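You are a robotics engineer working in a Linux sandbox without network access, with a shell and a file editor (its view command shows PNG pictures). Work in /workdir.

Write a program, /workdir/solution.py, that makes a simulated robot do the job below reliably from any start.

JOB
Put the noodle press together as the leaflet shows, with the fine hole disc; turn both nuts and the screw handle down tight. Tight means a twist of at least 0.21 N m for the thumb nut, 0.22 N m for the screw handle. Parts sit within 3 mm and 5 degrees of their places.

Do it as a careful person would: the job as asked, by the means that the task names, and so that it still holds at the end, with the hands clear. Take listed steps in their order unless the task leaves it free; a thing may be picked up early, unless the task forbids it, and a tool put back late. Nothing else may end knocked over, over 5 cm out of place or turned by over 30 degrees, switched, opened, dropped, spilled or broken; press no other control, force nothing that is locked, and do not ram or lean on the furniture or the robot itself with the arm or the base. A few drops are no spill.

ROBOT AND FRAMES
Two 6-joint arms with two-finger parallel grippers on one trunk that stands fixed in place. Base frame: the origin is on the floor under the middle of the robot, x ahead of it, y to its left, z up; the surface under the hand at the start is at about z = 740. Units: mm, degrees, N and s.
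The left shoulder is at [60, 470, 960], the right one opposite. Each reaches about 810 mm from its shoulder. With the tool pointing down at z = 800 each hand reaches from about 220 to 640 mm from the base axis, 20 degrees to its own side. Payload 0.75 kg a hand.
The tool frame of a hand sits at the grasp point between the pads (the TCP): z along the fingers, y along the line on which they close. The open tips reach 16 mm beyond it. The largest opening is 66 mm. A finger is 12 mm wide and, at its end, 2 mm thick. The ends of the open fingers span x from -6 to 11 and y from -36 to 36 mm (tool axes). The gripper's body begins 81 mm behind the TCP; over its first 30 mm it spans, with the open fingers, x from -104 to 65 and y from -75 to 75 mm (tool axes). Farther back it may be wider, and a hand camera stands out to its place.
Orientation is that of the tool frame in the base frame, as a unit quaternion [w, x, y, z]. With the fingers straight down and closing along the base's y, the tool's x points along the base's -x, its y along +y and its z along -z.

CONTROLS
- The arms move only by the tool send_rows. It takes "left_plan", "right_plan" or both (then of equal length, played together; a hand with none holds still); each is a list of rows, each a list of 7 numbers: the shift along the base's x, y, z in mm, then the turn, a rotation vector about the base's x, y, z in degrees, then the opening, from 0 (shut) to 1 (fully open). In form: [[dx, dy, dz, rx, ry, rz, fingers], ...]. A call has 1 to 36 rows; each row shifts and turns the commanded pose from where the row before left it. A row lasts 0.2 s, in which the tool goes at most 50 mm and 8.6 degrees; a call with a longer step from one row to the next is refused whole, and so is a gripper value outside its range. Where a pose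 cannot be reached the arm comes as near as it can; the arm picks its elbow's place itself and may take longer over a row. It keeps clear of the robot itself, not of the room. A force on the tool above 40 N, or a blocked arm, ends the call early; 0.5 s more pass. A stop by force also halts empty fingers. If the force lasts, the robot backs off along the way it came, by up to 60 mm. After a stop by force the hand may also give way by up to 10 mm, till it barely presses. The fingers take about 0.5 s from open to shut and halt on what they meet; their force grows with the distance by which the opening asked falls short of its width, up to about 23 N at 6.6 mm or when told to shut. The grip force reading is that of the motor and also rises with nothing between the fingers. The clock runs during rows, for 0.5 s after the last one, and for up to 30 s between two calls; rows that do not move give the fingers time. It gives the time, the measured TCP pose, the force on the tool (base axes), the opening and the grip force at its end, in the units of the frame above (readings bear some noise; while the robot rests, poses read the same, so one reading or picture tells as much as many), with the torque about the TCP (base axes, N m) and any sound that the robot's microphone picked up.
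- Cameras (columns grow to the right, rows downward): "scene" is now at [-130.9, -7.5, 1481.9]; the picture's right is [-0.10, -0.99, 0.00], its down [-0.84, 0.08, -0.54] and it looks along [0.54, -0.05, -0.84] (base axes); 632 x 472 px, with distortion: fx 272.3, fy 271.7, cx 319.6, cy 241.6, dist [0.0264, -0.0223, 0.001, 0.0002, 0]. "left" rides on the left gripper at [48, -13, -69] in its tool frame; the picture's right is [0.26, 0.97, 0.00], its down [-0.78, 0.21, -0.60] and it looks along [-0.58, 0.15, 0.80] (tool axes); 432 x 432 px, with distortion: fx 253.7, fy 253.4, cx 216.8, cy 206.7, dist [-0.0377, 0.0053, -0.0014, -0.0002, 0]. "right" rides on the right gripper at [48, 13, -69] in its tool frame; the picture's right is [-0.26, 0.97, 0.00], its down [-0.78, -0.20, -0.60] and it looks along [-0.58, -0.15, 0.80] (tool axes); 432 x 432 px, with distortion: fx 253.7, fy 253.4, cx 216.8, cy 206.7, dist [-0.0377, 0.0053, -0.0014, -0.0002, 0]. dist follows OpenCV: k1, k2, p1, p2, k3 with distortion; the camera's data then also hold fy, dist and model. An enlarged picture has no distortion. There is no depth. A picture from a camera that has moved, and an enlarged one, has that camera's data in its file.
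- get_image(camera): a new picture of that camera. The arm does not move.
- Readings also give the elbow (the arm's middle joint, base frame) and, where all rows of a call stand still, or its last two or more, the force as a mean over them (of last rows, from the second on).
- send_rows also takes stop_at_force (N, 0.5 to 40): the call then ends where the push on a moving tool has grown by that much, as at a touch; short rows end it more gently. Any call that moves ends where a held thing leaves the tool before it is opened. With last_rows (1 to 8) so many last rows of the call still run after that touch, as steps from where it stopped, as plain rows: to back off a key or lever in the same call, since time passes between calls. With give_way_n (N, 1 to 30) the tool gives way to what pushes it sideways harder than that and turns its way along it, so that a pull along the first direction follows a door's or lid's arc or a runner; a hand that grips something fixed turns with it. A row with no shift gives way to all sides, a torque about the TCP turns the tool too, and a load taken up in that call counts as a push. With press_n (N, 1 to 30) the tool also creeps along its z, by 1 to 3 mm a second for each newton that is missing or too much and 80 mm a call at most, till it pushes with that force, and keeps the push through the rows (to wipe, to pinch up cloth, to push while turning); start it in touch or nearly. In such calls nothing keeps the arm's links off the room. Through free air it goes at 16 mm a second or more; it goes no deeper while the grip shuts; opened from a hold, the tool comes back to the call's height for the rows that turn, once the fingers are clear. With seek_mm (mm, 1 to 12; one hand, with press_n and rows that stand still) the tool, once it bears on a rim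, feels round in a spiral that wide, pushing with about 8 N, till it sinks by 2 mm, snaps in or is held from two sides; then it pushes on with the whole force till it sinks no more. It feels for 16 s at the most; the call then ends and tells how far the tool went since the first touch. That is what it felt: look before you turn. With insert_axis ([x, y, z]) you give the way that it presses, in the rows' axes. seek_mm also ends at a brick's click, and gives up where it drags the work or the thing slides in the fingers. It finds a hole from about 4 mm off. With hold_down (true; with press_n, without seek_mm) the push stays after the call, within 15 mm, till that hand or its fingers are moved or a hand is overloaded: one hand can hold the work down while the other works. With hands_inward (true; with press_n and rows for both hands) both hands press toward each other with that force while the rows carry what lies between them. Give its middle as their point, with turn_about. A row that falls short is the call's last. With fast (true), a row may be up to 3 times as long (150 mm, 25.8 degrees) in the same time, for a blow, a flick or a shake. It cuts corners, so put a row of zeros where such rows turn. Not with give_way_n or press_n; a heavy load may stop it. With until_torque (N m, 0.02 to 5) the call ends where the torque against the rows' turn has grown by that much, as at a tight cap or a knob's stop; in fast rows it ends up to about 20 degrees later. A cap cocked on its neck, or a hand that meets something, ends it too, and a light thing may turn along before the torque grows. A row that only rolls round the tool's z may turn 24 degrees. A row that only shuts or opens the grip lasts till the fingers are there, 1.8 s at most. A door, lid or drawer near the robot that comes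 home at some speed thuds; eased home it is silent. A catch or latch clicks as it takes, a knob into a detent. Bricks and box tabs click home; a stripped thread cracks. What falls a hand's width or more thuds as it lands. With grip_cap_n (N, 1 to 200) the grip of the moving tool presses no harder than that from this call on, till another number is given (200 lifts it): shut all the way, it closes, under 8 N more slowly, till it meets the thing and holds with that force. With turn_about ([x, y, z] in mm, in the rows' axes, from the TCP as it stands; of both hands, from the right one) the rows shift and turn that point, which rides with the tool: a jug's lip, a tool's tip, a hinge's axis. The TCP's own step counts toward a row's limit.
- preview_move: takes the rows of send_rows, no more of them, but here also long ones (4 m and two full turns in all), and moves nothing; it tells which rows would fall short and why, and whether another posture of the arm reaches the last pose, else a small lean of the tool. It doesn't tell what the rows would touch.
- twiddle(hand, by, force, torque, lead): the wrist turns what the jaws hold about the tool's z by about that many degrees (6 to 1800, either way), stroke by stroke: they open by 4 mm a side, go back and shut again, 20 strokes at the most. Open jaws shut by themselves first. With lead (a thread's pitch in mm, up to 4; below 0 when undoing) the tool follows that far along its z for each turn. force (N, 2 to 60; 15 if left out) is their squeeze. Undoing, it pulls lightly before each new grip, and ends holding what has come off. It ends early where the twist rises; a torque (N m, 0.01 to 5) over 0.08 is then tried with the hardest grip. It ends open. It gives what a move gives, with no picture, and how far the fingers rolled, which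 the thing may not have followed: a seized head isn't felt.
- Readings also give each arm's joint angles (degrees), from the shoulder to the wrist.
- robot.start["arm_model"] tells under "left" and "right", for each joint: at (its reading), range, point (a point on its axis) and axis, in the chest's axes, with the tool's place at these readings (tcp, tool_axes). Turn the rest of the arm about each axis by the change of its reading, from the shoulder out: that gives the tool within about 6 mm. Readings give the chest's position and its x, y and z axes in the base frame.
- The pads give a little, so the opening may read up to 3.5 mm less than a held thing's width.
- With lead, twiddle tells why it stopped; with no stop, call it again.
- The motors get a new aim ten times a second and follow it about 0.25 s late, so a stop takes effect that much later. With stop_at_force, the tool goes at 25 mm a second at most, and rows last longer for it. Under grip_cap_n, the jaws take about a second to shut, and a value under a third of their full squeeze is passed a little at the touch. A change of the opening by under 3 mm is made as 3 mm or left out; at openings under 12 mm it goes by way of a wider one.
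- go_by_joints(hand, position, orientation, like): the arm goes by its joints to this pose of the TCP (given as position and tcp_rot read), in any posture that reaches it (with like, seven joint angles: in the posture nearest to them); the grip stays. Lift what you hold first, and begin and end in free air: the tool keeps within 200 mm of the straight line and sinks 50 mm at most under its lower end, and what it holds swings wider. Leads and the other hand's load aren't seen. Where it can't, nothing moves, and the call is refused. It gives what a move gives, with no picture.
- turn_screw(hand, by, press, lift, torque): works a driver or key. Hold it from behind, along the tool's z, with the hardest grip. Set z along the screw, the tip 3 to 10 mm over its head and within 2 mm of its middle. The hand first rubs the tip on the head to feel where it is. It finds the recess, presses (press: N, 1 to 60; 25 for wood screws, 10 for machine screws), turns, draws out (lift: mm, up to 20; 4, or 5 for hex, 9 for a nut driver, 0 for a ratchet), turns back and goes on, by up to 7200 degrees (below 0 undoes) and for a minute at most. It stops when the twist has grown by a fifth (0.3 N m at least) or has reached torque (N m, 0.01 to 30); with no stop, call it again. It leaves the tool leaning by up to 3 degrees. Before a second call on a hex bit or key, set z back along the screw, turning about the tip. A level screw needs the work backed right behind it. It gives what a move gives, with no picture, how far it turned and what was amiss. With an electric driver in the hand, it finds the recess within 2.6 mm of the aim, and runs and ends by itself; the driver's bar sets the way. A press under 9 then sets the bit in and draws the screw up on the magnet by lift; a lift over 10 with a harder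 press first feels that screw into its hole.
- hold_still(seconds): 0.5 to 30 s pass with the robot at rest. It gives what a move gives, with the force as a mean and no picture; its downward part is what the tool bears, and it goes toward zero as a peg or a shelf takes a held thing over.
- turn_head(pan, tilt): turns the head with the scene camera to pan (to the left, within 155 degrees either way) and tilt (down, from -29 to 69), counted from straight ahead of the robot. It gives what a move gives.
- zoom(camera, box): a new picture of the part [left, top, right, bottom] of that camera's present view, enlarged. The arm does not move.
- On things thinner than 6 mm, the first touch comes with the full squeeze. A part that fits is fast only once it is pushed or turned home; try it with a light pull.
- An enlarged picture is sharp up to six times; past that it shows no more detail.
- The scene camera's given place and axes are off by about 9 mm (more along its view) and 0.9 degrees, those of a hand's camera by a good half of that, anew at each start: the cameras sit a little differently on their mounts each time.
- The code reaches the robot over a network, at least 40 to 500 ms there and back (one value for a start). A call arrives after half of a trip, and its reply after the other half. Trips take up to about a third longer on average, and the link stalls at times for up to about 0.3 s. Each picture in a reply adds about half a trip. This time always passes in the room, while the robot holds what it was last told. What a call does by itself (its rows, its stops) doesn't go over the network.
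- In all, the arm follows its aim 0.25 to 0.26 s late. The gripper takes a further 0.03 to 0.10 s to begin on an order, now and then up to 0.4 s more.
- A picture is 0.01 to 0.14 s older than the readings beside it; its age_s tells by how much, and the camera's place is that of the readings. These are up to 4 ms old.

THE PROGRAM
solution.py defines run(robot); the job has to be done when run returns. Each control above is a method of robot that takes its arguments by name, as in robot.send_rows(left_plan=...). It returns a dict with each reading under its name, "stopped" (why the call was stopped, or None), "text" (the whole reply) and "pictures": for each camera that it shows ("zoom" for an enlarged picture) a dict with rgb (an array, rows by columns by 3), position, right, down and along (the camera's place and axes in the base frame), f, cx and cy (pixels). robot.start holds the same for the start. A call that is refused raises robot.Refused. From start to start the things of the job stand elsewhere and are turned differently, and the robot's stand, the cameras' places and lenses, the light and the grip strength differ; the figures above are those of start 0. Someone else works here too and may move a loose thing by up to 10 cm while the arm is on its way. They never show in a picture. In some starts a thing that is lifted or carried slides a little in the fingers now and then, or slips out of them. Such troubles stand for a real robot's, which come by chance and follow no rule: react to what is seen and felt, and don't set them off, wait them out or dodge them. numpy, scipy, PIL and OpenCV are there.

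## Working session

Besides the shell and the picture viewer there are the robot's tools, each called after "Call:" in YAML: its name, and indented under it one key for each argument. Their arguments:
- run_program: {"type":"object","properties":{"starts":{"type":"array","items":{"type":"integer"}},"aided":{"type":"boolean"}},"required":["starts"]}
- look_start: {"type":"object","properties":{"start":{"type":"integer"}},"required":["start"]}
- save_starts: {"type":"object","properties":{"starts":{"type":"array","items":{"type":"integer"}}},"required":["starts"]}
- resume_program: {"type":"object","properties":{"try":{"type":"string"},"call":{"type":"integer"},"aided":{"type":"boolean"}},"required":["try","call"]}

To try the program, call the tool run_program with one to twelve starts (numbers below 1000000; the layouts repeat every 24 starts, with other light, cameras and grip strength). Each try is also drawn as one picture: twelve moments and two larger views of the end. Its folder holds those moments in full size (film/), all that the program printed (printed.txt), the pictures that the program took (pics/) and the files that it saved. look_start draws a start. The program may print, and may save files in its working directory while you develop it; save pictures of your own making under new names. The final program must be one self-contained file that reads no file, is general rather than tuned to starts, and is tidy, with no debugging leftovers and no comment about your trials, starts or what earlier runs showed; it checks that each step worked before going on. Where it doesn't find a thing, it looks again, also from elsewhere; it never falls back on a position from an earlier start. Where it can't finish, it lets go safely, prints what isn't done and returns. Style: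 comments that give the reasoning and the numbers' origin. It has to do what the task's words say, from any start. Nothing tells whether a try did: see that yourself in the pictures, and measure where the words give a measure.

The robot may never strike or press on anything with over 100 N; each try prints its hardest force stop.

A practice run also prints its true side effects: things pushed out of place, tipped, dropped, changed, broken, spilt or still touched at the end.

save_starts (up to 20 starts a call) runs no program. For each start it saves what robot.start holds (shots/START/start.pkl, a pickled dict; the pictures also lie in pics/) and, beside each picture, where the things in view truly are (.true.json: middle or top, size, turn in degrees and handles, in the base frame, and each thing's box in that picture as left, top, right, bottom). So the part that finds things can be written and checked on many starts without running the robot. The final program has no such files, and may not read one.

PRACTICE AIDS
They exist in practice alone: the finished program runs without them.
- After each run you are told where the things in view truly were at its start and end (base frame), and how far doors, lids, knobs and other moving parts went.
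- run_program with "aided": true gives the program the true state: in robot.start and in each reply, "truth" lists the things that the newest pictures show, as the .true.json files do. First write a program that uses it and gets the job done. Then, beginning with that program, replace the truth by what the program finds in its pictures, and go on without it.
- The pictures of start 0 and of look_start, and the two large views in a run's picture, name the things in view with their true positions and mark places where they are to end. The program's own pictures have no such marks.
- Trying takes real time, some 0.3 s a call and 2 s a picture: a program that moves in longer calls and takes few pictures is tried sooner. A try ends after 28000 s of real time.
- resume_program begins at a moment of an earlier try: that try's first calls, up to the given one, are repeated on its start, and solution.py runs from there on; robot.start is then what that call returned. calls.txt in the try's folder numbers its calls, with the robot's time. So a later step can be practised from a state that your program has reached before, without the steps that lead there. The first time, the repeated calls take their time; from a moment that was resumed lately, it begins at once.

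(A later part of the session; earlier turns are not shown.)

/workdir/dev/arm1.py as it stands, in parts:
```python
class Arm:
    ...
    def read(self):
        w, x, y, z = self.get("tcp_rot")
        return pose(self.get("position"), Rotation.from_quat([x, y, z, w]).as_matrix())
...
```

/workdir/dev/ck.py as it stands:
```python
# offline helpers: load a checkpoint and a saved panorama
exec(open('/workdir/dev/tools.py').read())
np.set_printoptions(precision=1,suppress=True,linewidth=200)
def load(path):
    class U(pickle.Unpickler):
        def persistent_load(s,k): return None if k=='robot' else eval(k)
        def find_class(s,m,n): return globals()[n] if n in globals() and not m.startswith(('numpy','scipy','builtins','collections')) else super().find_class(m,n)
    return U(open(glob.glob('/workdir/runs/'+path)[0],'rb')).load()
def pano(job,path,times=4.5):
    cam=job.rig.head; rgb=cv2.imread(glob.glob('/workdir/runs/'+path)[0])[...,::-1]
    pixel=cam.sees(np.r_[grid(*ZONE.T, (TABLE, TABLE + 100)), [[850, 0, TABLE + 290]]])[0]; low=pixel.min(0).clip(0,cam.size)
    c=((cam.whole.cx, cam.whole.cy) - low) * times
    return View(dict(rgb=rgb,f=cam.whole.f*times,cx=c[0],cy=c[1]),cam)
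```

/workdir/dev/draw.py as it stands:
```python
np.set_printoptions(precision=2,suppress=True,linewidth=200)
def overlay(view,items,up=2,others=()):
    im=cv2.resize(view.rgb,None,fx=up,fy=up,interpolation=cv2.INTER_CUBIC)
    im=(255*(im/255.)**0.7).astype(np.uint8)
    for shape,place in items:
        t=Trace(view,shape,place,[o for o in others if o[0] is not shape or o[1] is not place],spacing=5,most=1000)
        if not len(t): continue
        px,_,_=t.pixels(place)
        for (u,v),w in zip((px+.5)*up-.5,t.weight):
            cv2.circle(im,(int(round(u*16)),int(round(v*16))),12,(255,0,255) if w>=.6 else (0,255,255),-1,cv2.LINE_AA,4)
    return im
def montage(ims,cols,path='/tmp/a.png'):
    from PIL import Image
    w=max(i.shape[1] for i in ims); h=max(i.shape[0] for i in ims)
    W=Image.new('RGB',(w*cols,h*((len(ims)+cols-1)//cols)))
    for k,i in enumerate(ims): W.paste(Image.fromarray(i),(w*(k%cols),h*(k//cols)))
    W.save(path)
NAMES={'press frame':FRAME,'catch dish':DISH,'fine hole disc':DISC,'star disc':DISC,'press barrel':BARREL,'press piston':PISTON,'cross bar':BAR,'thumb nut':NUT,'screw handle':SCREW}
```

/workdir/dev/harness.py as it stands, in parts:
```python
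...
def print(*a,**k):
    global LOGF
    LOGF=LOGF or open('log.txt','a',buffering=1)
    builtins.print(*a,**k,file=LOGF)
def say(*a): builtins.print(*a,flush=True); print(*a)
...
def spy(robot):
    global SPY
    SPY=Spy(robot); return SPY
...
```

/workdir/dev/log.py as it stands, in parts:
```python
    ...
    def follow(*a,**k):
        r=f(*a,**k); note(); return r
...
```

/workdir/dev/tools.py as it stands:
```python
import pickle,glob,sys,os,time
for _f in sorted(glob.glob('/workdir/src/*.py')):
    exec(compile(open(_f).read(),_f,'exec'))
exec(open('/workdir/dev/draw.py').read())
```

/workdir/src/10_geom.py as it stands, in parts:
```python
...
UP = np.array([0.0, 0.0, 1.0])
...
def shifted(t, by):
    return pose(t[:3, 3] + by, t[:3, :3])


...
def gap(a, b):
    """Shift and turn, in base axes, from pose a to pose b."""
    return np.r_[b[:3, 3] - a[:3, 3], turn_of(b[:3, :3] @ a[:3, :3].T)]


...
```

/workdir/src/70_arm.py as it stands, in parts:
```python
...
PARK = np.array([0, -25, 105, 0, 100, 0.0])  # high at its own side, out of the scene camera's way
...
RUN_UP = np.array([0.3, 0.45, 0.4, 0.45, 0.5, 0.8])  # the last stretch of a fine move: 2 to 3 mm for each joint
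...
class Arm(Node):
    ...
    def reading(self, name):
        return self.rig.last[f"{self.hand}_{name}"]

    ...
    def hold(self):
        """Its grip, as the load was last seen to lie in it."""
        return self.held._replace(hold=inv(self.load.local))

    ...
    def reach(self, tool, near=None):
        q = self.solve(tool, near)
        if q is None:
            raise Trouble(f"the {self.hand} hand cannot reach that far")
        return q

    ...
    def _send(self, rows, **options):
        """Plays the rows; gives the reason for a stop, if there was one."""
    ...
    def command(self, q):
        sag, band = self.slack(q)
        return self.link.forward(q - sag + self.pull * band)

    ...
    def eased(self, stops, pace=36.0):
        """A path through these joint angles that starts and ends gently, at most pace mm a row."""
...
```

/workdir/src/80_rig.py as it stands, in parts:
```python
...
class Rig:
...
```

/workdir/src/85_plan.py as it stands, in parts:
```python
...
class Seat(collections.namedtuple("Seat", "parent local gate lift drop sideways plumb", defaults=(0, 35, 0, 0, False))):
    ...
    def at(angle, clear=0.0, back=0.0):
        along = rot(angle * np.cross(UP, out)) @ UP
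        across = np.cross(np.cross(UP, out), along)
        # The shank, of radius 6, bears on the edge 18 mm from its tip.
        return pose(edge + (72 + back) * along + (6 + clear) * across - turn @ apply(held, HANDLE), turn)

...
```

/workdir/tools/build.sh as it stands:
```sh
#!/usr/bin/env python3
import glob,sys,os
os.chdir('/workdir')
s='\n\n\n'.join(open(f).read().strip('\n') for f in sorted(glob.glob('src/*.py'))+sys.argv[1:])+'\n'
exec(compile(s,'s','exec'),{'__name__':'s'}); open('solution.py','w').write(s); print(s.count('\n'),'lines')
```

```bash
cd /workdir && grep -H "let go bar" runs/03[34]_start*/log.txt | cut -c6-150; python3 - <<'E'
exec(open('/workdir/dev/ck.py').read())
for p in ('034_start5/ck_361.pkl','034_start1/ck_542.pkl'):
    j=load(p); print(p,[a.held.hold[:3,3] for a in j.rig.arms if a.load],[a.held.width for a in j.rig.arms if a.load])
E
grep -B12 -A6 "TROUBLE the right hand cannot" runs/034_start0/log.txt | cut -c1-190; grep -B22 -A3 "TROUBLE the frame does not" runs/034_start9/log.txt | cut -c1-190
```

```text
034_start0/log.txt:[154 t=262]   let go barrel None tilt 0.2 tool None
034_start0/log.txt:[291 t=443]   let go barrel [-0.2 -1.9 78.6] tilt 0.3 tool [ -0.6   1.2 130.3]
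034_start0/log.txt:[385 t=549]   let go bar [  0.2  -0.5 189.3] tilt 0.1 tool [  3.5  -0.1 210.3]
034_start1/log.txt:[403 t=675]   let go barrel [ 0.3  0.9 79.3] tilt 0.1 tool [  0.3   7.4 129.2]
034_start1/log.txt:[555 t=900]   let go bar None tilt 73.0 tool None
034_start11/log.txt:[312 t=435]   let go barrel [ 0.1 -0.1 78.3] tilt 0.5 tool [  0.    0.2 138.5]
034_start11/log.txt:[453 t=616]   let go bar None tilt 0.5 tool None
034_start11/log.txt:[521 t=712]   let go bar [ -0.4  -0.9 189.5] tilt 0.3 tool [  1.7  -1.  207.7]
034_start2/log.txt:[165 t=299]   let go bar None tilt 0.2 tool None
034_start3/log.txt:[81 t=163]   let go barrel None tilt 0.5 tool None
034_start3/log.txt:[462 t=883]   let go barrel [ 0.5 -0.2 78.7] tilt 0.4 tool [ -1.1  -1.2 129.3]
034_start3/log.txt:[605 t=1100]   let go bar None tilt 0.2 tool None
034_start3/log.txt:[663 t=1189]   let go bar [ -0.9   0.8 189.1] tilt 0.7 tool [  0.4   1.4 209.8]
034_start5/log.txt:[230 t=314]   let go barrel [-0.4 -0.8 78.7] tilt 0.2 tool [ -0.4  -0.8 128.4]
034_start5/log.txt:[464 t=616]   let go bar [ -0.7   0.9 189.7] tilt 0.2 tool [-20.9   0.6 210.9]
034_start6/log.txt:[294 t=444]   let go barrel [-1.3 -0.5 77.1] tilt 0.1 tool [ -1.2  -3.6 127.6]
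034_start6/log.txt:[414 t=599]   let go bar [ -0.2   0.5 189.4] tilt 0.7 tool [  0.5   0.9 208. ]
034_start7/log.txt:[327 t=477]   let go barrel [ 0.2 -0.1 78.2] tilt 0.4 tool [  0.8  -0.3 127.7]
034_start7/log.txt:[426 t=590]   let go bar [  0.2  -0.7 189.2] tilt 0.2 tool [  0.3  -0.6 207.4]
034_start9/log.txt:[274 t=401]   let go barrel [-0.7  0.3 78.2] tilt 0.1 tool [  1.    1.4 130.4]
034_start9/log.txt:[373 t=516]   let go bar None tilt 0.3 tool None
034_start9/log.txt:[427 t=581]   let go bar [ -0.5  -0.8 189.7] tilt 0.3 tool [  0.3  -0.8 207. ]
034_start5/ck_361.pkl [array([-55.9,  -0. ,  19.2])] [30]
034_start1/ck_542.pkl [array([-50. ,   0. ,  20.2])] [30]
    [634] scene sees block   ok sc 0.94 n 164 sur 0.3 d [-0.7  0.6  1.2  0.   0.1 -0. ]
    [634] scene sees disc    ok sc 0.86 n 61 sur 0.0 d [ 0.2  0.1 -0.4  0.   0.   0.1] err [-17.  221.9 -62.6] tilt 0.2/0
== checkpoint 634 screw t=891 cpu=208
[634 t=891] PICK screw right from [ 276.7 -361.4  754.1] tilt 3 w 62 back False
    [637] right sees screw   ok sc 0.72 n 294 sur 0.2 d [ 0.4 -0.  -0.7  0.  -0.   0.2] err [ 3.1 -0.5 -0.5] tilt 93.1/93
    [639] right sees screw   ok sc 0.78 n 284 sur 0.3 d [ 0.3  0.1 -0.3 -0.   0.   0.2] err [ 3.2 -0.4 -0.6] tilt 93.1/93
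    settle right in 1: [-0.5 -0.2  0.   0.2 -0.1 -0.3]
    [641] right sees screw   ok sc 0.83 n 281 sur 0.5 d [ 0.2  0.  -0.3 -0.1  0.1  0.1] err [ 3.2 -0.4 -0.6] tilt 93.1/93
    [646] right sees screw   ok sc 0.61 n 280 sur 0.4 d [ 0.6 -0.4  0.   0.2  0.6 -0.1] err [ 4.  -0.4  0.1] tilt 92.7/92
[646 t=907]   picked 61.2 23.4 in hand [-1.5 -0.8 -0.2 -0.7  0.  -0.2]
    [648] right sees screw   ok sc 0.73 n 280 sur 1.5 d [ 0.2  0.1 -3.7 -2.1 -0.5 -0.1] err [ 2.9  0.4 -0.7] tilt 88.5/88
    [649] right sees frame   ok sc 0.95 n 64 sur 0.3 d [ 0.2  1.   0.   0.1 -0.   0. ] err [ 3.4  0.3 -0.2] tilt 0.1/0
[649 t=914] TROUBLE the right hand cannot reach that far
Trying again, as the right hand cannot reach that far.
    [662] scene sees frame   ok sc 0.78 n 404 sur 0.2 d [ 0.6 -0.3 -1.  -0.  -0.  -0. ] err [ 3.5  0.2 -0.2] tilt 0.2/0
    [662] scene sees block   ok sc 0.94 n 164 sur 0.3 d [-0.7  0.6  1.2  0.   0.1 -0. ]
    [662] scene sees disc    ok sc 0.88 n 61 sur 0.0 d [ 0.2  0.1 -0.4  0.   0.  -0. ] err [-17.  221.9 -62.6] tilt 0.2/0
== checkpoint 662 screw t=920 cpu=210
[662 t=920] PICK screw right from [ 197.5 -477.6 1092.2] tilt 3 w 62 back False
    settle left in 4: [-0.4  0.5 -0.1  0.   0.1 -0.1]
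    [105] left sees frame   ok sc 0.80 n 476 sur 0.5 d [-0.4 -0.2  0.3 -0.1  0.1  0. ] err [ 0.4 -2.8 -0. ] tilt 0.1/0
    push short [ 4.  13.7 -0.6] [10.5, -21.1, -9.5]
    [109] left sees frame   ok sc 0.79 n 400 sur 0.1 d [-0.1 -0.2  0.3  0.   0.1 -0.3] err [ 0.6 -2.   0.1] tilt 0.2/0
    push short [ 8.4 19.5 -0.1] [3.5, -20.0, -8.1]
    [111] left sees frame   ok sc 0.75 n 366 sur 0.2 d [ 0.2  1.   0.3 -0.1 -0.   0.4] err [ 0.9 -1.9  0.3] tilt 0.2/0
    push short [ 8.6 20.6  0.2] [1.5, -17.5, -8.6]
    [113] left sees frame   ok sc 0.77 n 323 sur 0.3 d [ 0.5  0.9 -0.1 -0.  -0.1  1.3] err [ 0.6 -2.6  0.2] tilt 0.2/0
    push short [ 6.8 20.3 -0.8] [2.9, -19.4, -9.3]
    [115] left sees frame   ok sc 0.76 n 271 sur 0.6 d [-0.6  0.7  0.3 -0.  -0.   2.2] err [ 0.6 -2.9  0.3] tilt 0.2/0
    push short [ 7.2 20.9 -0.7] [4.0, -18.0, -10.4]
    [117] left sees frame   ok sc 0.77 n 264 sur 0.2 d [-0.4  1.2  0.1  0.  -0.   0.7] err [ 0.8 -2.   0.4] tilt 0.2/0
    push short [ 6.4 20.  -0.7] [2.2, -17.0, -9.0]
    [119] left sees frame   ok sc 0.76 n 249 sur 0.3 d [ 0.1  0.7  0.3  0.  -0.   1.2] err [ 0.8 -3.2  0.6] tilt 0.1/0
    push short [ 4.8 20.8 -0.2] [3.6, -16.5, -8.4]
    [121] left sees frame   ok sc 0.76 n 236 sur 0.3 d [-0.6  1.1  0.1  0.   0.   1. ] err [ 0.7 -3.3  0.6] tilt 0.1/0
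    push short [ 3.8 19.9 -0.3] [3.3, -17.1, -9.2]
    [123] left sees frame   ok sc 0.84 n 218 sur 0.2 d [-0.6  0.2 -0.1  0.  -0.1  1.1] err [ 0.7 -3.3  0.6] tilt 0.1/0
    push short [ 4.4 21.1  0.2] [5.3, -17.8, -10.7]
    [125] left sees frame   ok sc 0.79 n 209 sur 0.8 d [-0.6  2.7  0.2 -0.  -0.   0.6] err [ 1.1 -3.4  0.7] tilt 0.2/0
    push short [ 3.2 18.5  0.6] [3.1, -14.9, -10.6]
    [127] left sees frame   ok sc 0.81 n 165 sur 0.5 d [-1.   0.9 -0.2  0.  -0.   1.7] err [ 1.2 -3.3  0.6] tilt 0.2/0
[127 t=213] TROUBLE the frame does not follow
Trying again, as the frame does not follow.
    [147] scene sees frame   ok sc 0.80 n 633 sur 0.4 d [-0.8  1.2 -1.3 -0.  -0.   0.3] err [ 0.1 -2.7 -0. ] tilt 0.0/0
    [147] scene sees bar     ok sc 0.97 n 278 sur 0.1 d [ 0.5 -0.2 -0.9 -0.   0.  -0. ] err [ 1.2 -2.3  6.1] tilt 0.0/0
```

```bash
cd /workdir && grep -B12 -A14 "TROUBLE the barrel is not as" runs/034_start11/log.txt | grep -v "scene sees" | cut -c1-190; grep -B10 -A16 "TROUBLE the fingers missed the screw" runs/034_start11/log.txt | grep -v "scene sees"| cut -c1-190; grep -B14 -A3 "TROUBLE a thing slipped" runs/034_start1/log.txt | cut -c1-190; grep -H -B4 "TROUBLE the \(piston\|dish\) is not where it was$" runs/034_start{0,7,9}/log.txt | cut -c6-190
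```

```text
== checkpoint 256 barrel t=354 cpu=54
[256 t=354] PICK barrel left from [380.3  69.2 740. ] tilt 0 w 50 back False
    [259] left sees barrel  ok sc 0.82 n 315 sur 2.7 d [ 2.6  1.4  0.1  0.  -0.5 -0.1] err [3.9 1.3 0. ] tilt 0.1/0
    [261] left sees barrel  ok sc 0.74 n 309 sur 0.7 d [ 0.5  0.4 -0.2 -0.  -0.1  0.1] err [4.2 1.5 0. ] tilt 0.2/0
    settle left in 3: [-0.4  0.2 -0.7  0.2  0.1 -0. ]
    [265] left sees barrel  ok sc 0.71 n 308 sur 0.4 d [ 0.2 -0.1 -0.5 -0.  -0.   0. ] err [4.3 1.5 0. ] tilt 0.2/0
    [270] left sees barrel  ok sc 0.75 n 299 sur 0.0 d [ 0.   0.3 -0.2  0.1 -0.1 -0. ] err [ 4.2  1.  -0.6] tilt 0.6/0
[270 t=380]   picked 50.0 33.1 in hand [-0.6 -0.1 -1.9 -0.  -0.3  0.1]
[270 t=380] BRING barrel
    [272] left sees barrel  NO sc 0.19 n 296 sur 0.6 d [ 0.9  0.4  0.   0.4 -1.  -0. ] err [ 4.  -0.  11.9] tilt 0.3/3
    [273] left sees barrel  NO sc 0.41 n 296 sur 4.8 d [ 0.4 -6.1 -7.3 -3.9 -2.2  0. ] err [ 3.9  0.  11.7] tilt 0.3/3
[274 t=386] TROUBLE the barrel is not as it should be in the fingers
Trying again, as the barrel is not as it should be in the fingers.
== checkpoint 290 barrel t=395 cpu=61
[290 t=395] PICK barrel left from [ 288.5  465.7 1062.6] tilt 2 w 50 back False
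[290 t=395]   picked 49.7 31.9 in hand [ 0. -0.  0.  0.  0.  0.]
[290 t=395] BRING barrel
    [292] left sees barrel  NO sc 0.41 n 318 sur 6.5 d [-2.6 -2.7 -9.2 -6.1  4.3  1.4] err [ 5.4  1.  12. ] tilt 0.0/3
== checkpoint 947 screw t=1349 cpu=108
[947 t=1349] PICK screw left from [269.4 117.9 754.1] tilt 3 w 62 back False
    [950] left sees screw   ok sc 0.59 n 288 sur 3.0 d [ 2.2  0.7 -2.1  0.  -0.1  0.1] err [ 4.6  2.6 -0.5] tilt 93.1/93
    [952] left sees screw   ok sc 0.62 n 279 sur 0.7 d [ 0.  -0.  -0.6  0.1 -0.   0. ] err [ 4.6  2.6 -0.6] tilt 93.1/93
    settle left in 5: [-1.4  0.2  0.4  0.2  0.1 -0.2]
    [958] left sees screw   ok sc 0.68 n 274 sur 0.2 d [ 0.3  0.2 -0.1  0.1 -0.  -0. ] err [ 4.8  2.7 -0.6] tilt 93.1/93
    settle left in 5: [-0.9 -0.8 -1.2  0.2  0.   0. ]
    [964] left sees screw   ok sc 0.67 n 276 sur 0.2 d [ 0.1  0.  -0.3 -0.  -0.1 -0.1] err [4.9 2.6 0.4] tilt 93.1/93
    settle left in 5: [-2.2 -0.8 -1.7 -0.1 -0.   0.1]
    [970] left sees screw   ok sc 0.68 n 277 sur 0.2 d [ 0.2 -0.1 -0.1  0.   0.  -0.1] err [ 5.   2.6 -0.6] tilt 93.1/93
[972 t=1397] TROUBLE the fingers missed the screw
Trying again, as the fingers missed the screw.
== checkpoint 989 screw t=1404 cpu=111
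[989 t=1404] PICK screw left from [267.  118.5 753.9] tilt 13 w 62 back False
    [992] left sees screw   ok sc 0.62 n 285 sur 1.9 d [-0.8  1.3 -1.8 -0.  -0.   0.1] err [ 6.   2.4 -0.8] tilt 93.2/93
    [994] left sees screw   ok sc 0.58 n 273 sur 0.2 d [ 0.2  0.  -0.3 -0.1 -0.1 -0. ] err [ 6.   2.4 -0.8] tilt 93.1/93
    settle left in 4: [ 0.1  0.1 -0.5  0.   0.1  0.4]
    [999] left sees screw   ok sc 0.53 n 264 sur 0.3 d [ 0.2  0.3 -0.2 -0.1 -0.1 -0.1] err [ 6.1  2.6 -0.8] tilt 93.1/93
    [1004] left sees screw   ok sc 0.66 n 259 sur 1.3 d [ 0.5  0.3 -4.9 -2.8 -0.7  0. ] err [ 5.8  2.2 -2.6] tilt 90.4/93
[1004 t=1433]   picked 61.2 33.3 in hand [-2.2  0.5  4.4  0.3 -3.   0. ]
    [1007] left sees screw   ok sc 0.76 n 301 sur 6.8 d [-0.7  1.3 -8.1  4.1  2.6 -0. ] err [ 4.4 -0.8 -0.3] tilt 72.7/73
    [1008] left sees frame   ok sc 0.99 n 47 sur 0.4 d [-0.1 -1.2  0.4 -0.1  0.   0.1] err [5.7 1.  0.2] tilt 0.1/0
    [1013] left sees screw   ok sc 0.69 n 229 sur 1.5 d [ 1.4 -3.4 -1.2 -1.5 -0.5 -0.4] err [ 3.4  0.7 -1.2] tilt 1.7/1
    [103] right sees frame   ok sc 0.87 n 342 sur 0.2 d [ 0.2 -1.  -0.1  0.   0.1 -0.7] err [-2.7  2.6  0.1] tilt 0.2/0
    push short [-3.1 -4.7 -1.1] [12.9, 18.2, -8.9]
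    [105] right sees frame   ok sc 0.82 n 365 sur 0.2 d [-0.2 -0.7  0.   0.  -0.1 -1. ] err [-2.7  3.8  0.1] tilt 0.2/0
    push short [-1.6 -5.5 -1.6] [12.3, 19.3, -9.7]
    [107] right sees frame   ok sc 0.80 n 376 sur 0.1 d [-0.5 -0.2  0.1  0.   0.  -0.8] err [-2.3  3.7  0.1] tilt 0.2/0
    push short [ 0.8 -7.7 -1.8] [9.5, 18.4, -6.4]
    [109] right sees frame   ok sc 0.78 n 395 sur 0.1 d [-0.4 -0.4 -0.1 -0.   0.  -0.7] err [-2.5  3.   0.1] tilt 0.2/0
    push short [ 3.1 -8.2 -2.7] [8.4, 19.5, -9.2]
    [111] right sees frame   ok sc 0.80 n 432 sur 0.4 d [-0.9  0.9 -0.   0.1 -0.  -1.5] err [-2.7  2.7  0.1] tilt 0.3/0
    push short [ 5.3 -8.7 -3. ] [7.2, 19.0, -7.6]
    [113] right sees frame   ok sc 0.79 n 472 sur 0.5 d [-0.9  1.2 -0.3 -0.  -0.  -1.3] err [-2.2  3.3 -0.1] tilt 0.3/0
    push short [ 6.3 -8.9 -3. ] [5.7, 18.4, -7.7]
    [115] right sees frame   ok sc 0.75 n 476 sur 0.6 d [-0.2  0.8 -0.5 -0.   0.  -1.9] err [-2.7  2.7 -0.5] tilt 0.3/0
  !! stop at call 116 send_rows stopped in row 5 (right hand): the held thing left the tool; the commanded pose is now the measured one
[116 t=209] TROUBLE a thing slipped out of the fingers
Trying again, as a thing slipped out of the fingers.
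    [135] scene sees frame   ok sc 0.74 n 648 sur 2.0 d [-0.2 -5.   0.1  0.1 -0.   2. ] err [-2.3  4.8 -0. ] tilt 0.1/0
    [135] scene sees bar     ok sc 0.93 n 283 sur 0.2 d [ 0.7 -0.4 -1.2  0.   0.  -0. ] err [-3.5  4.   6.1] tilt 0.0/0
034_start0/log.txt-    [124] right sees piston  NO sc 0.10 n 347 sur 0.6 d [-1.3  0.8 -0.6  0.1  0.1 -0. ] err [-40.   27.   -5.5] tilt 0.0/0
034_start0/log.txt-    [125] right sees piston  NO sc 0.27 n 227 sur 19.9 d [ 43.2 -14.5   0.4  -0.1  -0.1  -2. ] err [-50.   34.   -5.5] tilt 0.0/0
034_start0/log.txt-    [126] right sees piston  NO sc 0.24 n 214 sur 15.3 d [ 35.5 -15.1   3.7  -0.7   6.    1. ] err [-50.   34.   -5.5] tilt 0.0/0
034_start0/log.txt-[126 t=212]   FORGET piston [ 327. -209.  740.]
034_start0/log.txt:[126 t=212] TROUBLE the piston is not where it was

034_start7/log.txt-    [118] right sees dish    NO sc 0.05 n 392 sur 0.1 d [-0.1  0.2  0.1  0.  -0.   0. ] err [-21.4 -83.6   0.5] tilt 0.1/0
034_start7/log.txt-    [119] right sees dish    NO sc 0.06 n 328 sur 0.4 d [ 4.7 -3.6 -0.1 -0.  -0.  -0. ] err [-21.4 -83.6   0.5] tilt 0.1/0
034_start7/log.txt-    [120] right sees dish    NO sc 0.14 n 323 sur 21.2 d [21.9 31.6 13.6 -6.4 -5.7  0.1] err [-21.4 -83.6   0.5] tilt 0.1/0
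034_start7/log.txt-[120 t=186]   FORGET dish [508.6  -0.6 740. ]
034_start7/log.txt:[120 t=186] TROUBLE the dish is not where it was

034_start9/log.txt-  rehearsed ('right', 30) 0 97.2
034_start9/log.txt-[56 t=68] PICK dish left from [479.  293.1 740. ] tilt 21 w 3.5 back False
034_start9/log.txt-    [59] left sees dish    NO sc 0.08 n 467 sur 0.6 d [ 1.7  1.   0.7 -0.1 -0.1  0. ] err [-54.  -37.9   0.5] tilt 0.0/0
034_start9/log.txt-    [60] left sees dish    ok sc 0.73 n 260 sur 4.4 d [51.7 35.8  1.4  0.5  0.  -6.5] err [-4.  -3.3  0.5] tilt 0.1/0
034_start9/log.txt:[60 t=105] TROUBLE the dish is not where it was
```

```bash
cd /workdir && python3 - <<'E'
import re,glob,numpy as np
for d in sorted(glob.glob('runs/03[34]_start*')):
    try: L=open(d+'/log.txt').read()
    except: continue
    for h in('left','right'):
        m=re.findall(r'settle %s in (\d+): \[(.*?)\]'%h,L)
        if len(m)>4:
            n=np.array([int(a) for a,b in m]); e=np.array([np.array(b.split(),float) for a,b in m])
            print(d[5:],h,len(n),'mean %.1f five %.2f'%(n.mean(),(n==5).mean()),'lat rms %.2f max %.1f'%(np.sqrt((e[:,:2]**2).sum(1).mean()),np.hypot(*e[:,:2].T).max()))
E
python3 - <<'E'
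import json
for l in open('/workdir/runs/034_start11/readings.txt'):
    r=json.loads(l)
    if 950<=r[0]<=972: print(r[0],r[3],r[4],r[5],r[6])
E
```

```text
034_start0 left 7 mean 2.7 five 0.14 lat rms 0.43 max 0.5
034_start0 right 29 mean 2.0 five 0.00 lat rms 0.48 max 0.9
034_start1 left 6 mean 3.2 five 0.33 lat rms 1.16 max 2.5
034_start1 right 22 mean 4.3 five 0.73 lat rms 1.21 max 2.2
034_start11 left 59 mean 4.0 five 0.63 lat rms 1.12 max 3.1
034_start11 right 8 mean 4.9 five 0.88 lat rms 1.92 max 3.3
034_start2 right 8 mean 3.2 five 0.12 lat rms 0.47 max 0.7
034_start3 left 64 mean 2.8 five 0.20 lat rms 0.64 max 1.7
034_start5 left 179 mean 2.4 five 0.15 lat rms 0.68 max 1.8
034_start6 right 71 mean 2.6 five 0.18 lat rms 0.63 max 2.4
034_start7 left 8 mean 3.4 five 0.38 lat rms 1.13 max 2.5
034_start7 right 32 mean 3.1 five 0.41 lat rms 0.98 max 2.8
034_start9 left 41 mean 3.1 five 0.32 lat rms 0.74 max 2.1
951 4 [300.1, 33.8, 785.6] [61.9, 44.1, 0.0, 75.8, -2.1, 64.0, -11.4] [1.3, -1.7, 3.3]
953 6 [298.3, 33.3, 769.6] [62.1, 45.6, 0.0, 76.3, -2.0, 61.9, -11.3] [0.9, -2.4, 3.2]
954 6 [302.7, 35.6, 772.4] [61.5, 45.5, 0.0, 75.8, -2.0, 62.8, -11.4] [1.5, -1.0, 7.6]
955 6 [299.8, 32.8, 769.5] [62.0, 46.0, 0.0, 75.6, -2.0, 62.6, -11.5] [2.2, -2.5, 2.9]
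956 6 [299.7, 35.6, 772.3] [61.8, 45.3, 0.0, 76.3, -2.1, 62.6, -11.1] [1.4, -0.9, 2.6]
957 6 [301.7, 33.6, 770.9] [61.8, 45.7, 0.0, 75.8, -2.1, 62.4, -11.2] [1.9, -1.9, 2.2]
959 6 [301.5, 32.9, 769.9] [61.8, 46.0, 0.0, 75.6, -2.1, 62.4, -11.7] [2.3, -2.1, 2.8]
960 6 [299.3, 34.1, 771.5] [62.0, 45.6, 0.0, 75.8, -2.1, 62.8, -11.1] [-0.9, 2.8, 1.1]
961 6 [299.8, 32.2, 772.2] [62.0, 45.7, 0.0, 75.5, -1.9, 62.8, -11.2] [1.6, -2.0, 2.5]
962 6 [300.7, 34.7, 774.1] [61.8, 45.4, 0.0, 75.7, -2.1, 63.2, -11.3] [1.5, -1.4, 2.7]
963 6 [301.4, 34.7, 772.4] [61.7, 45.3, 0.0, 76.2, -2.0, 62.3, -11.6] [1.5, -1.7, 4.9]
965 6 [298.2, 35.2, 767.3] [62.1, 45.7, 0.0, 76.6, -2.3, 61.8, -11.0] [-0.1, 3.8, 1.7]
966 6 [303.1, 31.7, 774.4] [61.7, 45.7, 0.0, 75.0, -2.1, 63.1, -11.6] [2.3, -1.7, 2.6]
967 6 [301.7, 33.0, 770.8] [61.9, 45.9, 0.0, 75.4, -2.4, 62.7, -11.3] [2.0, -2.5, 2.3]
968 6 [298.7, 34.0, 771.3] [62.1, 45.6, 0.0, 76.0, -2.2, 62.7, -10.7] [1.1, -2.1, 3.2]
969 6 [302.6, 34.6, 772.9] [61.7, 45.6, 0.0, 75.7, -2.2, 62.9, -11.8] [-0.1, 0.1, 3.3]
971 5 [303.5, 30.2, 772.3] [61.8, 45.6, 0.0, 75.7, -2.2, 61.6, -12.2] [-1.1, 6.6, 22.6]
972 2 [303.1, 26.0, 772.2] [62.0, 45.6, 0.0, 75.7, -2.1, 60.6, -11.4] [-3.2, 5.0, 20.3]
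```

```bash
cd /workdir && cat > dev/settle_test.py <<'E'
def run(robot):
    rig=Rig(spy(robot)); np.set_printoptions(precision=2,suppress=True,linewidth=200)
    arm=rig.arms[0]; S=[np.ones(6)]; base=arm.slack
    arm.slack=lambda q:(base(q)[0],base(q)[1]*S[0])
    for a in rig.arms: a.follow(a.eased([a.goal,PARK]))
    for name,q in (('far',np.array([-20,30,72,10,80,20.])),('near',np.array([-10,0,105,0,75,20.]))):
        S[0]=np.ones(6)
        arm.follow(arm.eased([arm.goal,q]))
        ends=[]
        for s in (1,-1,1,-1):
            arm.follow([*arm.eased([arm.goal,q-s*4],15),*np.linspace(q-s*4,q,7)[1:]],learn=0); ends.append(arm.q-q)
        extra=(ends[1]+ends[3]-ends[0]-ends[2])/4
        true=base(q)[1]+extra
        say(name,'band model',base(q)[1],'true',true,'mid',np.mean(ends,0),'F',arm.reading('ft_force'))
        tool=arm.at(q); stroke=(arm.reach(shifted(tool,-10*UP),q)-q)/10
        side=np.where(abs(stroke)>0.006,np.sign(stroke),(-1,1,1,1,-1,-1))
        rng=np.random.default_rng(1)
        for label,scale,times,rows in (('model',np.ones(6),1,2),('true',true/base(q)[1],1,2),('true x2',true/base(q)[1],2,3),('true slow',true/base(q)[1],1.5,6),('model slow',np.ones(6),1.5,6)):
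            old=arm.command(arm.goal); S[0]=scale; arm._send([gap(old,arm.command(arm.goal))])
            E=[]
            for k in range(9):
                t=shifted(tool,rng.normal(0,.7,3)); qq=arm.reach(t,q)
                back=times*RUN_UP*side+3*stroke
                arm.follow([*arm.eased([arm.goal,qq-back],15)[1:],*np.linspace(qq-back,qq,rows+1)],learn=0)
                E.append(np.r_[gap(t,arm.place),arm.q-qq])
            E=np.array(E[1:]); say('  %-10s'%label,'sd',E.std(0)[:6],'q',E.std(0)[6:])
E
tools/build.sh dev/harness.py dev/settle_test.py
```

```text
2760 lines
```

Call:
run_program:
  starts: [0,1,2,7,11,5]
  aided: true

```text
start 0: the program ran to its end; ended at 242 s after 112 calls; force stops 0; side effects: none; picture: runs/035_start0/film.png
truly, at the start (base frame, mm): press frame middle [466.0, -44.0, 850.0], turned -123.0 degrees; catch dish middle [427.0, 390.0, 748.0], turned -143.0 degrees; fine hole disc middle [300.0, 240.0, 753.0], turned -90.0 degrees; press barrel middle [298.0, 62.0, 770.0], turned 52.0 degrees; press piston middle [324.0, -210.0, 777.0], turned 111.0 degrees; cross bar middle [456.0, -425.0, 751.0], turned -172.0 degrees; thumb nut middle [421.0, -228.0, 748.0], turned 3.0 degrees; thumb nut middle [317.0, -88.0, 748.0], turned -164.0 degrees; screw handle middle [289.0, -315.0, 752.0], turned 161.0 degrees; star disc middle [300.0, 140.0, 753.0], turned -90.0 degrees
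truly, at the end (base frame, mm): press frame middle [466.0, -44.0, 850.0], turned -123.0 degrees; catch dish middle [427.0, 390.0, 748.0], turned -143.0 degrees; fine hole disc middle [300.0, 240.0, 753.0], turned -90.0 degrees; press barrel middle [298.0, 62.0, 770.0], turned 52.0 degrees; press piston middle [324.0, -210.0, 777.0], turned 111.0 degrees; cross bar middle [456.0, -425.0, 751.0], turned -172.0 degrees; thumb nut middle [421.0, -228.0, 748.0], turned 3.0 degrees; thumb nut middle [317.0, -88.0, 748.0], turned -164.0 degrees; screw handle middle [289.0, -315.0, 752.0], turned 161.0 degrees; star disc middle [300.0, 140.0, 753.0], turned -90.0 degrees
far band model [0.14 1.21 0.43 0.16 0.18 0.14] true [0.13 1.3  0.32 0.13 0.29 0.1 ] mid [-0.02 -0.11  0.2   0.03 -0.4   0.02] F [2.1, -0.4, -3.5]
  model      sd [0.5  0.24 0.43 0.1  0.17 0.09] q [0.03 0.15 0.24 0.12 0.22 0.05]
  true       sd [0.39 0.29 0.5  0.1  0.14 0.07] q [0.05 0.17 0.22 0.12 0.16 0.12]
  true x2    sd [0.26 0.14 0.69 0.13 0.13 0.09] q [0.06 0.11 0.15 0.14 0.14 0.14]
  true slow  sd [0.42 0.62 0.35 0.16 0.1  0.02] q [0.11 0.13 0.18 0.14 0.18 0.12]
  model slow sd [0.44 0.57 0.83 0.15 0.15 0.18] q [0.07 0.14 0.22 0.13 0.23 0.2 ]
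near band model [0.14 0.99 0.43 0.16 0.18 0.14] true [0.16 0.95 0.5  0.04 0.19 0.19] mid [-0.04 -0.15  0.08  0.06  0.03  0.02] F [0.5, 0.1, -3.8]
  model      sd [0.27 0.32 0.55 0.1  0.14 0.18] q [0.08 0.13 0.15 0.1  0.18 0.2 ]
  true       sd [0.49 0.43 0.34 0.13 0.14 0.09] q [0.11 0.19 0.2  0.11 0.17 0.16]
  true x2    sd [0.45 0.27 0.41 0.12 0.09 0.13] q [0.07 0.1  0.16 0.13 0.15 0.15]
  true slow  sd [0.33 0.24 0.47 0.09 0.12 0.08] q [0.06 0.14 0.14 0.1  0.14 0.15]
  model slow sd [0.36 0.29 0.4  0.13 0.12 0.07] q [0.06 0.12 0.15 0.13 0.16 0.04]

start 1: the program ran to its end; ended at 261 s after 112 calls; force stops 0; side effects: none; picture: runs/035_start1/film.png
truly, at the start (base frame, mm): press frame middle [390.0, 58.0, 850.0], turned 7.0 degrees; catch dish middle [620.0, 393.0, 748.0], turned -11.0 degrees; fine hole disc middle [354.0, 294.0, 753.0], turned -82.0 degrees; press barrel middle [558.0, 169.0, 770.0], turned -99.0 degrees; press piston middle [359.0, -69.0, 777.0], turned 86.0 degrees; cross bar middle [398.0, -306.0, 751.0], turned 117.0 degrees; thumb nut middle [553.0, -223.0, 748.0], turned -153.0 degrees; thumb nut middle [489.0, -177.0, 748.0], turned 157.0 degrees; screw handle middle [536.0, -85.0, 752.0], turned -69.0 degrees; star disc middle [350.0, 190.0, 753.0], turned -90.0 degrees
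truly, at the end (base frame, mm): press frame middle [390.0, 58.0, 850.0], turned 7.0 degrees; catch dish middle [620.0, 393.0, 748.0], turned -11.0 degrees; fine hole disc middle [354.0, 294.0, 753.0], turned -82.0 degrees; press barrel middle [558.0, 169.0, 770.0], turned -99.0 degrees; press piston middle [359.0, -69.0, 777.0], turned 86.0 degrees; cross bar middle [398.0, -306.0, 751.0], turned 117.0 degrees; thumb nut middle [553.0, -223.0, 748.0], turned -153.0 degrees; thumb nut middle [489.0, -177.0, 748.0], turned 157.0 degrees; screw handle middle [536.0, -85.0, 752.0], turned -69.0 degrees; star disc middle [350.0, 190.0, 753.0], turned -90.0 degrees
far band model [0.14 1.21 0.43 0.16 0.18 0.14] true [0.14 1.06 0.4  0.1  0.22 0.12] mid [-0.05 -0.18  0.06 -0.    0.08  0.31] F [2.6, -0.3, -2.9]
  model      sd [0.68 1.06 0.35 0.03 0.1  0.12] q [0.11 0.19 0.31 0.06 0.2  0.16]
  true       sd [1.03 0.75 1.02 0.17 0.09 0.16] q [0.1  0.23 0.39 0.16 0.23 0.22]
  true x2    sd [0.66 0.72 0.79 0.17 0.1  0.08] q [0.1  0.22 0.29 0.15 0.21 0.14]
  true slow  sd [0.38 0.8  0.68 0.05 0.09 0.09] q [0.08 0.14 0.18 0.04 0.15 0.08]
  model slow sd [0.47 0.6  0.51 0.07 0.1  0.18] q [0.08 0.13 0.27 0.07 0.22 0.16]
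near band model [0.14 0.99 0.43 0.16 0.18 0.14] true [0.15 0.97 0.22 0.19 0.38 0.17] mid [ 0.59  0.23 -0.16 -0.3   0.21  0.24] F [0.3, 0.6, -3.1]
  model      sd [0.62 0.98 0.77 0.14 0.14 0.13] q [0.18 0.14 0.22 0.16 0.24 0.19]
  true       sd [0.7  0.79 0.87 0.16 0.04 0.13] q [0.17 0.12 0.26 0.16 0.21 0.29]
  true x2    sd [0.83 0.71 0.38 0.12 0.14 0.12] q [0.15 0.13 0.17 0.12 0.13 0.26]
  true slow  sd [0.37 0.41 0.57 0.13 0.13 0.22] q [0.09 0.15 0.15 0.12 0.14 0.24]
  model slow sd [0.39 0.41 0.49 0.12 0.1  0.16] q [0.12 0.09 0.15 0.13 0.18 0.22]

start 2: the program ran to its end; ended at 248 s after 112 calls; force stops 0; side effects: none; picture: runs/035_start2/film.png
truly, at the start (base frame, mm): press frame middle [492.0, 72.0, 850.0], turned -56.0 degrees; catch dish middle [597.0, 384.0, 748.0], turned 99.0 degrees; fine hole disc middle [403.0, 335.0, 753.0], turned -95.0 degrees; press barrel middle [661.0, 207.0, 770.0], turned -179.0 degrees; press piston middle [445.0, -98.0, 777.0], turned 94.0 degrees; cross bar middle [619.0, -207.0, 751.0], turned -112.0 degrees; thumb nut middle [521.0, -314.0, 748.0], turned -154.0 degrees; thumb nut middle [649.0, 52.0, 748.0], turned -13.0 degrees; screw handle middle [335.0, -87.0, 752.0], turned 21.0 degrees; star disc middle [400.0, 240.0, 753.0], turned -90.0 degrees
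truly, at the end (base frame, mm): press frame middle [492.0, 72.0, 850.0], turned -56.0 degrees; catch dish middle [597.0, 384.0, 748.0], turned 99.0 degrees; fine hole disc middle [403.0, 335.0, 753.0], turned -95.0 degrees; press barrel middle [661.0, 207.0, 770.0], turned -179.0 degrees; press piston middle [445.0, -98.0, 777.0], turned 94.0 degrees; cross bar middle [619.0, -207.0, 751.0], turned -112.0 degrees; thumb nut middle [521.0, -314.0, 748.0], turned -154.0 degrees; thumb nut middle [649.0, 52.0, 748.0], turned -13.0 degrees; screw handle middle [335.0, -87.0, 752.0], turned 21.0 degrees; star disc middle [400.0, 240.0, 753.0], turned -90.0 degrees
far band model [0.14 1.21 0.43 0.16 0.18 0.14] true [0.09 1.22 0.29 0.15 0.27 0.01] mid [-0.26 -0.07  0.18  0.16  0.01 -0.42] F [1.7, 0.2, -2.4]
  model      sd [0.57 0.27 0.93 0.08 0.11 0.14] q [0.05 0.16 0.25 0.09 0.22 0.18]
  true       sd [0.44 0.19 0.67 0.13 0.1  0.08] q [0.04 0.13 0.22 0.11 0.23 0.11]
  true x2    sd [0.34 0.61 0.92 0.13 0.11 0.18] q [0.08 0.1  0.2  0.09 0.21 0.17]
  true slow  sd [0.47 0.63 0.54 0.07 0.07 0.06] q [0.07 0.12 0.19 0.06 0.13 0.11]
  model slow sd [0.57 0.62 0.36 0.06 0.12 0.17] q [0.1  0.11 0.15 0.07 0.16 0.13]
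near band model [0.14 0.99 0.43 0.16 0.18 0.14] true [0.19 0.87 0.48 0.12 0.17 0.17] mid [ 0.02  0.19 -0.02 -0.1  -0.24 -0.26] F [1.2, 0.1, -2.4]
  model      sd [0.38 0.64 0.88 0.09 0.16 0.1 ] q [0.15 0.12 0.16 0.12 0.15 0.12]
  true       sd [0.38 0.65 0.56 0.14 0.04 0.11] q [0.1  0.1  0.09 0.15 0.09 0.16]
  true x2    sd [0.43 0.37 0.42 0.06 0.06 0.09] q [0.07 0.1  0.11 0.06 0.08 0.09]
  true slow  sd [0.39 0.48 0.55 0.13 0.17 0.13] q [0.04 0.16 0.17 0.12 0.2  0.17]
  model slow sd [0.36 0.42 0.52 0.13 0.13 0.09] q [0.11 0.12 0.11 0.13 0.12 0.19]

start 7: the program ran to its end; ended at 248 s after 112 calls; force stops 0; side effects: none; picture: runs/035_start7/film.png
truly, at the start (base frame, mm): press frame middle [366.0, -89.0, 850.0], turned -173.0 degrees; catch dish middle [463.0, 290.0, 748.0], turned 50.0 degrees; fine hole disc middle [300.0, 240.0, 753.0], turned -90.0 degrees; press barrel middle [402.0, 42.0, 770.0], turned 158.0 degrees; press piston middle [296.0, -452.0, 777.0], turned 172.0 degrees; cross bar middle [437.0, -454.0, 751.0], turned -44.0 degrees; thumb nut middle [566.0, -155.0, 748.0], turned 167.0 degrees; thumb nut middle [368.0, -301.0, 748.0], turned -25.0 degrees; screw handle middle [511.0, -291.0, 752.0], turned 34.0 degrees; star disc middle [300.0, 140.0, 753.0], turned -90.0 degrees; noodle press leaflet middle [723.0, -64.0, 873.0], turned -92.0 degrees
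truly, at the end (base frame, mm): press frame middle [366.0, -89.0, 850.0], turned -173.0 degrees; catch dish middle [463.0, 290.0, 748.0], turned 50.0 degrees; fine hole disc middle [300.0, 240.0, 753.0], turned -90.0 degrees; press barrel middle [402.0, 42.0, 770.0], turned 158.0 degrees; press piston middle [296.0, -452.0, 777.0], turned 172.0 degrees; cross bar middle [437.0, -454.0, 751.0], turned -44.0 degrees; thumb nut middle [566.0, -155.0, 748.0], turned 167.0 degrees; thumb nut middle [368.0, -301.0, 748.0], turned -25.0 degrees; screw handle middle [511.0, -291.0, 752.0], turned 34.0 degrees; star disc middle [300.0, 140.0, 753.0], turned -90.0 degrees
far band model [0.14 1.21 0.43 0.16 0.18 0.14] true [0.11 1.21 0.27 0.19 0.29 0.11] mid [ 0.23  0.01  0.33 -0.13 -0.41  0.19] F [5.6, -1.6, -2.1]
  model      sd [0.85 0.63 0.75 0.08 0.1  0.1 ] q [0.11 0.19 0.33 0.09 0.25 0.17]
  true       sd [0.64 0.77 0.52 0.06 0.07 0.09] q [0.08 0.2  0.35 0.05 0.23 0.14]
  true x2    sd [1.01 1.16 1.17 0.12 0.26 0.1 ] q [0.14 0.23 0.28 0.08 0.25 0.18]
  true slow  sd [0.56 0.73 1.33 0.16 0.17 0.17] q [0.1  0.14 0.21 0.14 0.14 0.25]
  model slow sd [0.41 0.77 0.64 0.11 0.18 0.04] q [0.12 0.11 0.14 0.1  0.22 0.12]
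near band model [0.14 0.99 0.43 0.16 0.18 0.14] true [0.12 1.08 0.36 0.15 0.04 0.24] mid [-0.02  0.01 -0.01  0.01  0.06 -0.18] F [1.1, 0.6, -4.5]
  model      sd [0.53 0.61 0.57 0.05 0.11 0.08] q [0.11 0.11 0.16 0.06 0.15 0.15]
  true       sd [0.75 1.04 0.72 0.08 0.09 0.15] q [0.17 0.15 0.18 0.08 0.16 0.23]
  true x2    sd [0.77 0.78 1.02 0.06 0.1  0.08] q [0.11 0.15 0.28 0.07 0.24 0.11]
  true slow  sd [0.34 0.32 0.52 0.13 0.11 0.19] q [0.11 0.1  0.14 0.14 0.14 0.26]
  model slow sd [0.26 0.89 0.51 0.12 0.09 0.17] q [0.11 0.11 0.11 0.13 0.12 0.22]

start 11: the program ran to its end; ended at 256 s after 112 calls; force stops 0; side effects: none; picture: runs/035_start11/film.png
truly, at the start (base frame, mm): press frame middle [465.0, 244.0, 850.0], turned -151.0 degrees; catch dish middle [545.0, 419.0, 748.0], turned 81.0 degrees; fine hole disc middle [300.0, 440.0, 753.0], turned -90.0 degrees; press barrel middle [377.0, 68.0, 770.0], turned 92.0 degrees; press piston middle [346.0, -277.0, 777.0], turned -156.0 degrees; cross bar middle [474.0, -224.0, 751.0], turned 124.0 degrees; thumb nut middle [503.0, -14.0, 748.0], turned 78.0 degrees; thumb nut middle [470.0, 89.0, 748.0], turned -151.0 degrees; screw handle middle [398.0, -42.0, 752.0], turned -59.0 degrees; star disc middle [300.0, 340.0, 753.0], turned -90.0 degrees
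truly, at the end (base frame, mm): press frame middle [465.0, 244.0, 850.0], turned -151.0 degrees; catch dish middle [545.0, 419.0, 748.0], turned 81.0 degrees; fine hole disc middle [300.0, 440.0, 753.0], turned -90.0 degrees; press barrel middle [377.0, 68.0, 770.0], turned 92.0 degrees; press piston middle [346.0, -277.0, 777.0], turned -156.0 degrees; cross bar middle [474.0, -224.0, 751.0], turned 124.0 degrees; thumb nut middle [503.0, -14.0, 748.0], turned 78.0 degrees; thumb nut middle [470.0, 89.0, 748.0], turned -151.0 degrees; screw handle middle [398.0, -42.0, 752.0], turned -59.0 degrees; star disc middle [300.0, 340.0, 753.0], turned -90.0 degrees; noodle press leaflet middle [740.0, 183.0, 873.0], turned -85.0 degrees
far band model [0.14 1.21 0.43 0.16 0.18 0.14] true [ 0.05  1.06  0.55  0.13  0.17 -0.01] mid [-0.23 -0.06 -0.38 -0.04  0.    0.09] F [3.6, -1.1, -1.6]
  model      sd [0.63 1.26 1.2  0.1  0.14 0.12] q [0.15 0.2  0.36 0.09 0.29 0.17]
  true       sd [0.88 1.07 0.63 0.14 0.13 0.09] q [0.08 0.26 0.39 0.17 0.22 0.14]
  true x2    sd [0.63 0.79 0.75 0.12 0.14 0.11] q [0.09 0.16 0.3  0.13 0.29 0.13]
  true slow  sd [0.73 1.28 0.95 0.19 0.14 0.17] q [0.16 0.17 0.22 0.18 0.18 0.21]
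  model slow sd [0.51 0.68 0.91 0.13 0.17 0.13] q [0.1  0.1  0.16 0.16 0.18 0.14]
near band model [0.14 0.99 0.43 0.16 0.18 0.14] true [0.01 0.76 0.54 0.15 0.15 0.02] mid [-0.16  0.17 -0.11 -0.02  0.37 -0.13] F [-0.1, 0.6, -3.6]
  model      sd [0.26 0.54 0.61 0.11 0.13 0.09] q [0.1  0.12 0.13 0.1  0.16 0.14]
  true       sd [0.61 0.78 0.86 0.06 0.06 0.1 ] q [0.15 0.09 0.23 0.06 0.19 0.23]
  true x2    sd [0.67 0.87 0.45 0.06 0.11 0.12] q [0.14 0.15 0.17 0.07 0.13 0.22]
  true slow  sd [0.34 0.71 0.39 0.16 0.13 0.14] q [0.16 0.11 0.1  0.17 0.11 0.3 ]
  model slow sd [0.64 0.35 0.91 0.13 0.18 0.15] q [0.09 0.24 0.24 0.12 0.22 0.21]

start 5: the program ran to its end; ended at 250 s after 112 calls; force stops 0; side effects: none; picture: runs/035_start5/film.png
truly, at the start (base frame, mm): press frame middle [504.0, 248.0, 850.0], turned 4.0 degrees; catch dish middle [501.0, 454.0, 748.0], turned -2.0 degrees; fine hole disc middle [352.0, 489.0, 753.0], turned -84.0 degrees; press barrel middle [357.0, 291.0, 770.0], turned -90.0 degrees; press piston middle [466.0, 119.0, 777.0], turned 162.0 degrees; cross bar middle [567.0, -83.0, 751.0], turned -53.0 degrees; thumb nut middle [309.0, 210.0, 748.0], turned 83.0 degrees; thumb nut middle [357.0, -85.0, 748.0], turned 50.0 degrees; screw handle middle [339.0, -240.0, 752.0], turned -30.0 degrees; star disc middle [350.0, 390.0, 753.0], turned -90.0 degrees
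truly, at the end (base frame, mm): press frame middle [504.0, 248.0, 850.0], turned 4.0 degrees; catch dish middle [501.0, 454.0, 748.0], turned -2.0 degrees; fine hole disc middle [352.0, 489.0, 753.0], turned -84.0 degrees; press barrel middle [357.0, 291.0, 770.0], turned -90.0 degrees; press piston middle [466.0, 119.0, 777.0], turned 162.0 degrees; cross bar middle [567.0, -83.0, 751.0], turned -53.0 degrees; thumb nut middle [309.0, 210.0, 748.0], turned 83.0 degrees; thumb nut middle [357.0, -85.0, 748.0], turned 50.0 degrees; screw handle middle [339.0, -240.0, 752.0], turned -30.0 degrees; star disc middle [350.0, 390.0, 753.0], turned -90.0 degrees; noodle press leaflet middle [795.0, 248.0, 873.0], turned -93.0 degrees
far band model [0.14 1.21 0.43 0.16 0.18 0.14] true [0.13 1.06 0.5  0.13 0.17 0.11] mid [-0.17 -0.12  0.09 -0.1   0.04 -0.16] F [-0.6, 0.0, -4.2]
  model      sd [0.58 0.28 0.91 0.07 0.21 0.07] q [0.05 0.14 0.21 0.06 0.23 0.08]
  true       sd [0.39 0.62 0.59 0.16 0.14 0.19] q [0.14 0.16 0.27 0.16 0.25 0.2 ]
  true x2    sd [0.62 0.5  1.26 0.12 0.23 0.18] q [0.08 0.21 0.24 0.1  0.18 0.16]
  true slow  sd [0.62 0.6  0.39 0.09 0.1  0.14] q [0.07 0.16 0.22 0.07 0.18 0.13]
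  model slow sd [0.55 0.53 0.8  0.09 0.16 0.19] q [0.07 0.19 0.21 0.04 0.17 0.21]
near band model [0.14 0.99 0.43 0.16 0.18 0.14] true [0.07 0.99 0.26 0.18 0.28 0.06] mid [-0.01 -0.08 -0.02 -0.07  0.34 -0.15] F [-0.5, 1.9, -3.7]
  model      sd [0.52 0.61 0.7  0.14 0.11 0.21] q [0.1  0.11 0.17 0.16 0.21 0.17]
  true       sd [0.32 0.44 0.65 0.06 0.14 0.1 ] q [0.08 0.09 0.16 0.07 0.23 0.17]
  true x2    sd [0.39 0.33 0.26 0.08 0.11 0.11] q [0.08 0.12 0.13 0.07 0.11 0.12]
  true slow  sd [0.44 0.48 0.42 0.2  0.16 0.15] q [0.12 0.12 0.13 0.2  0.16 0.25]
  model slow sd [0.3  0.5  0.58 0.16 0.08 0.2 ] q [0.11 0.06 0.11 0.15 0.11 0.28]
```

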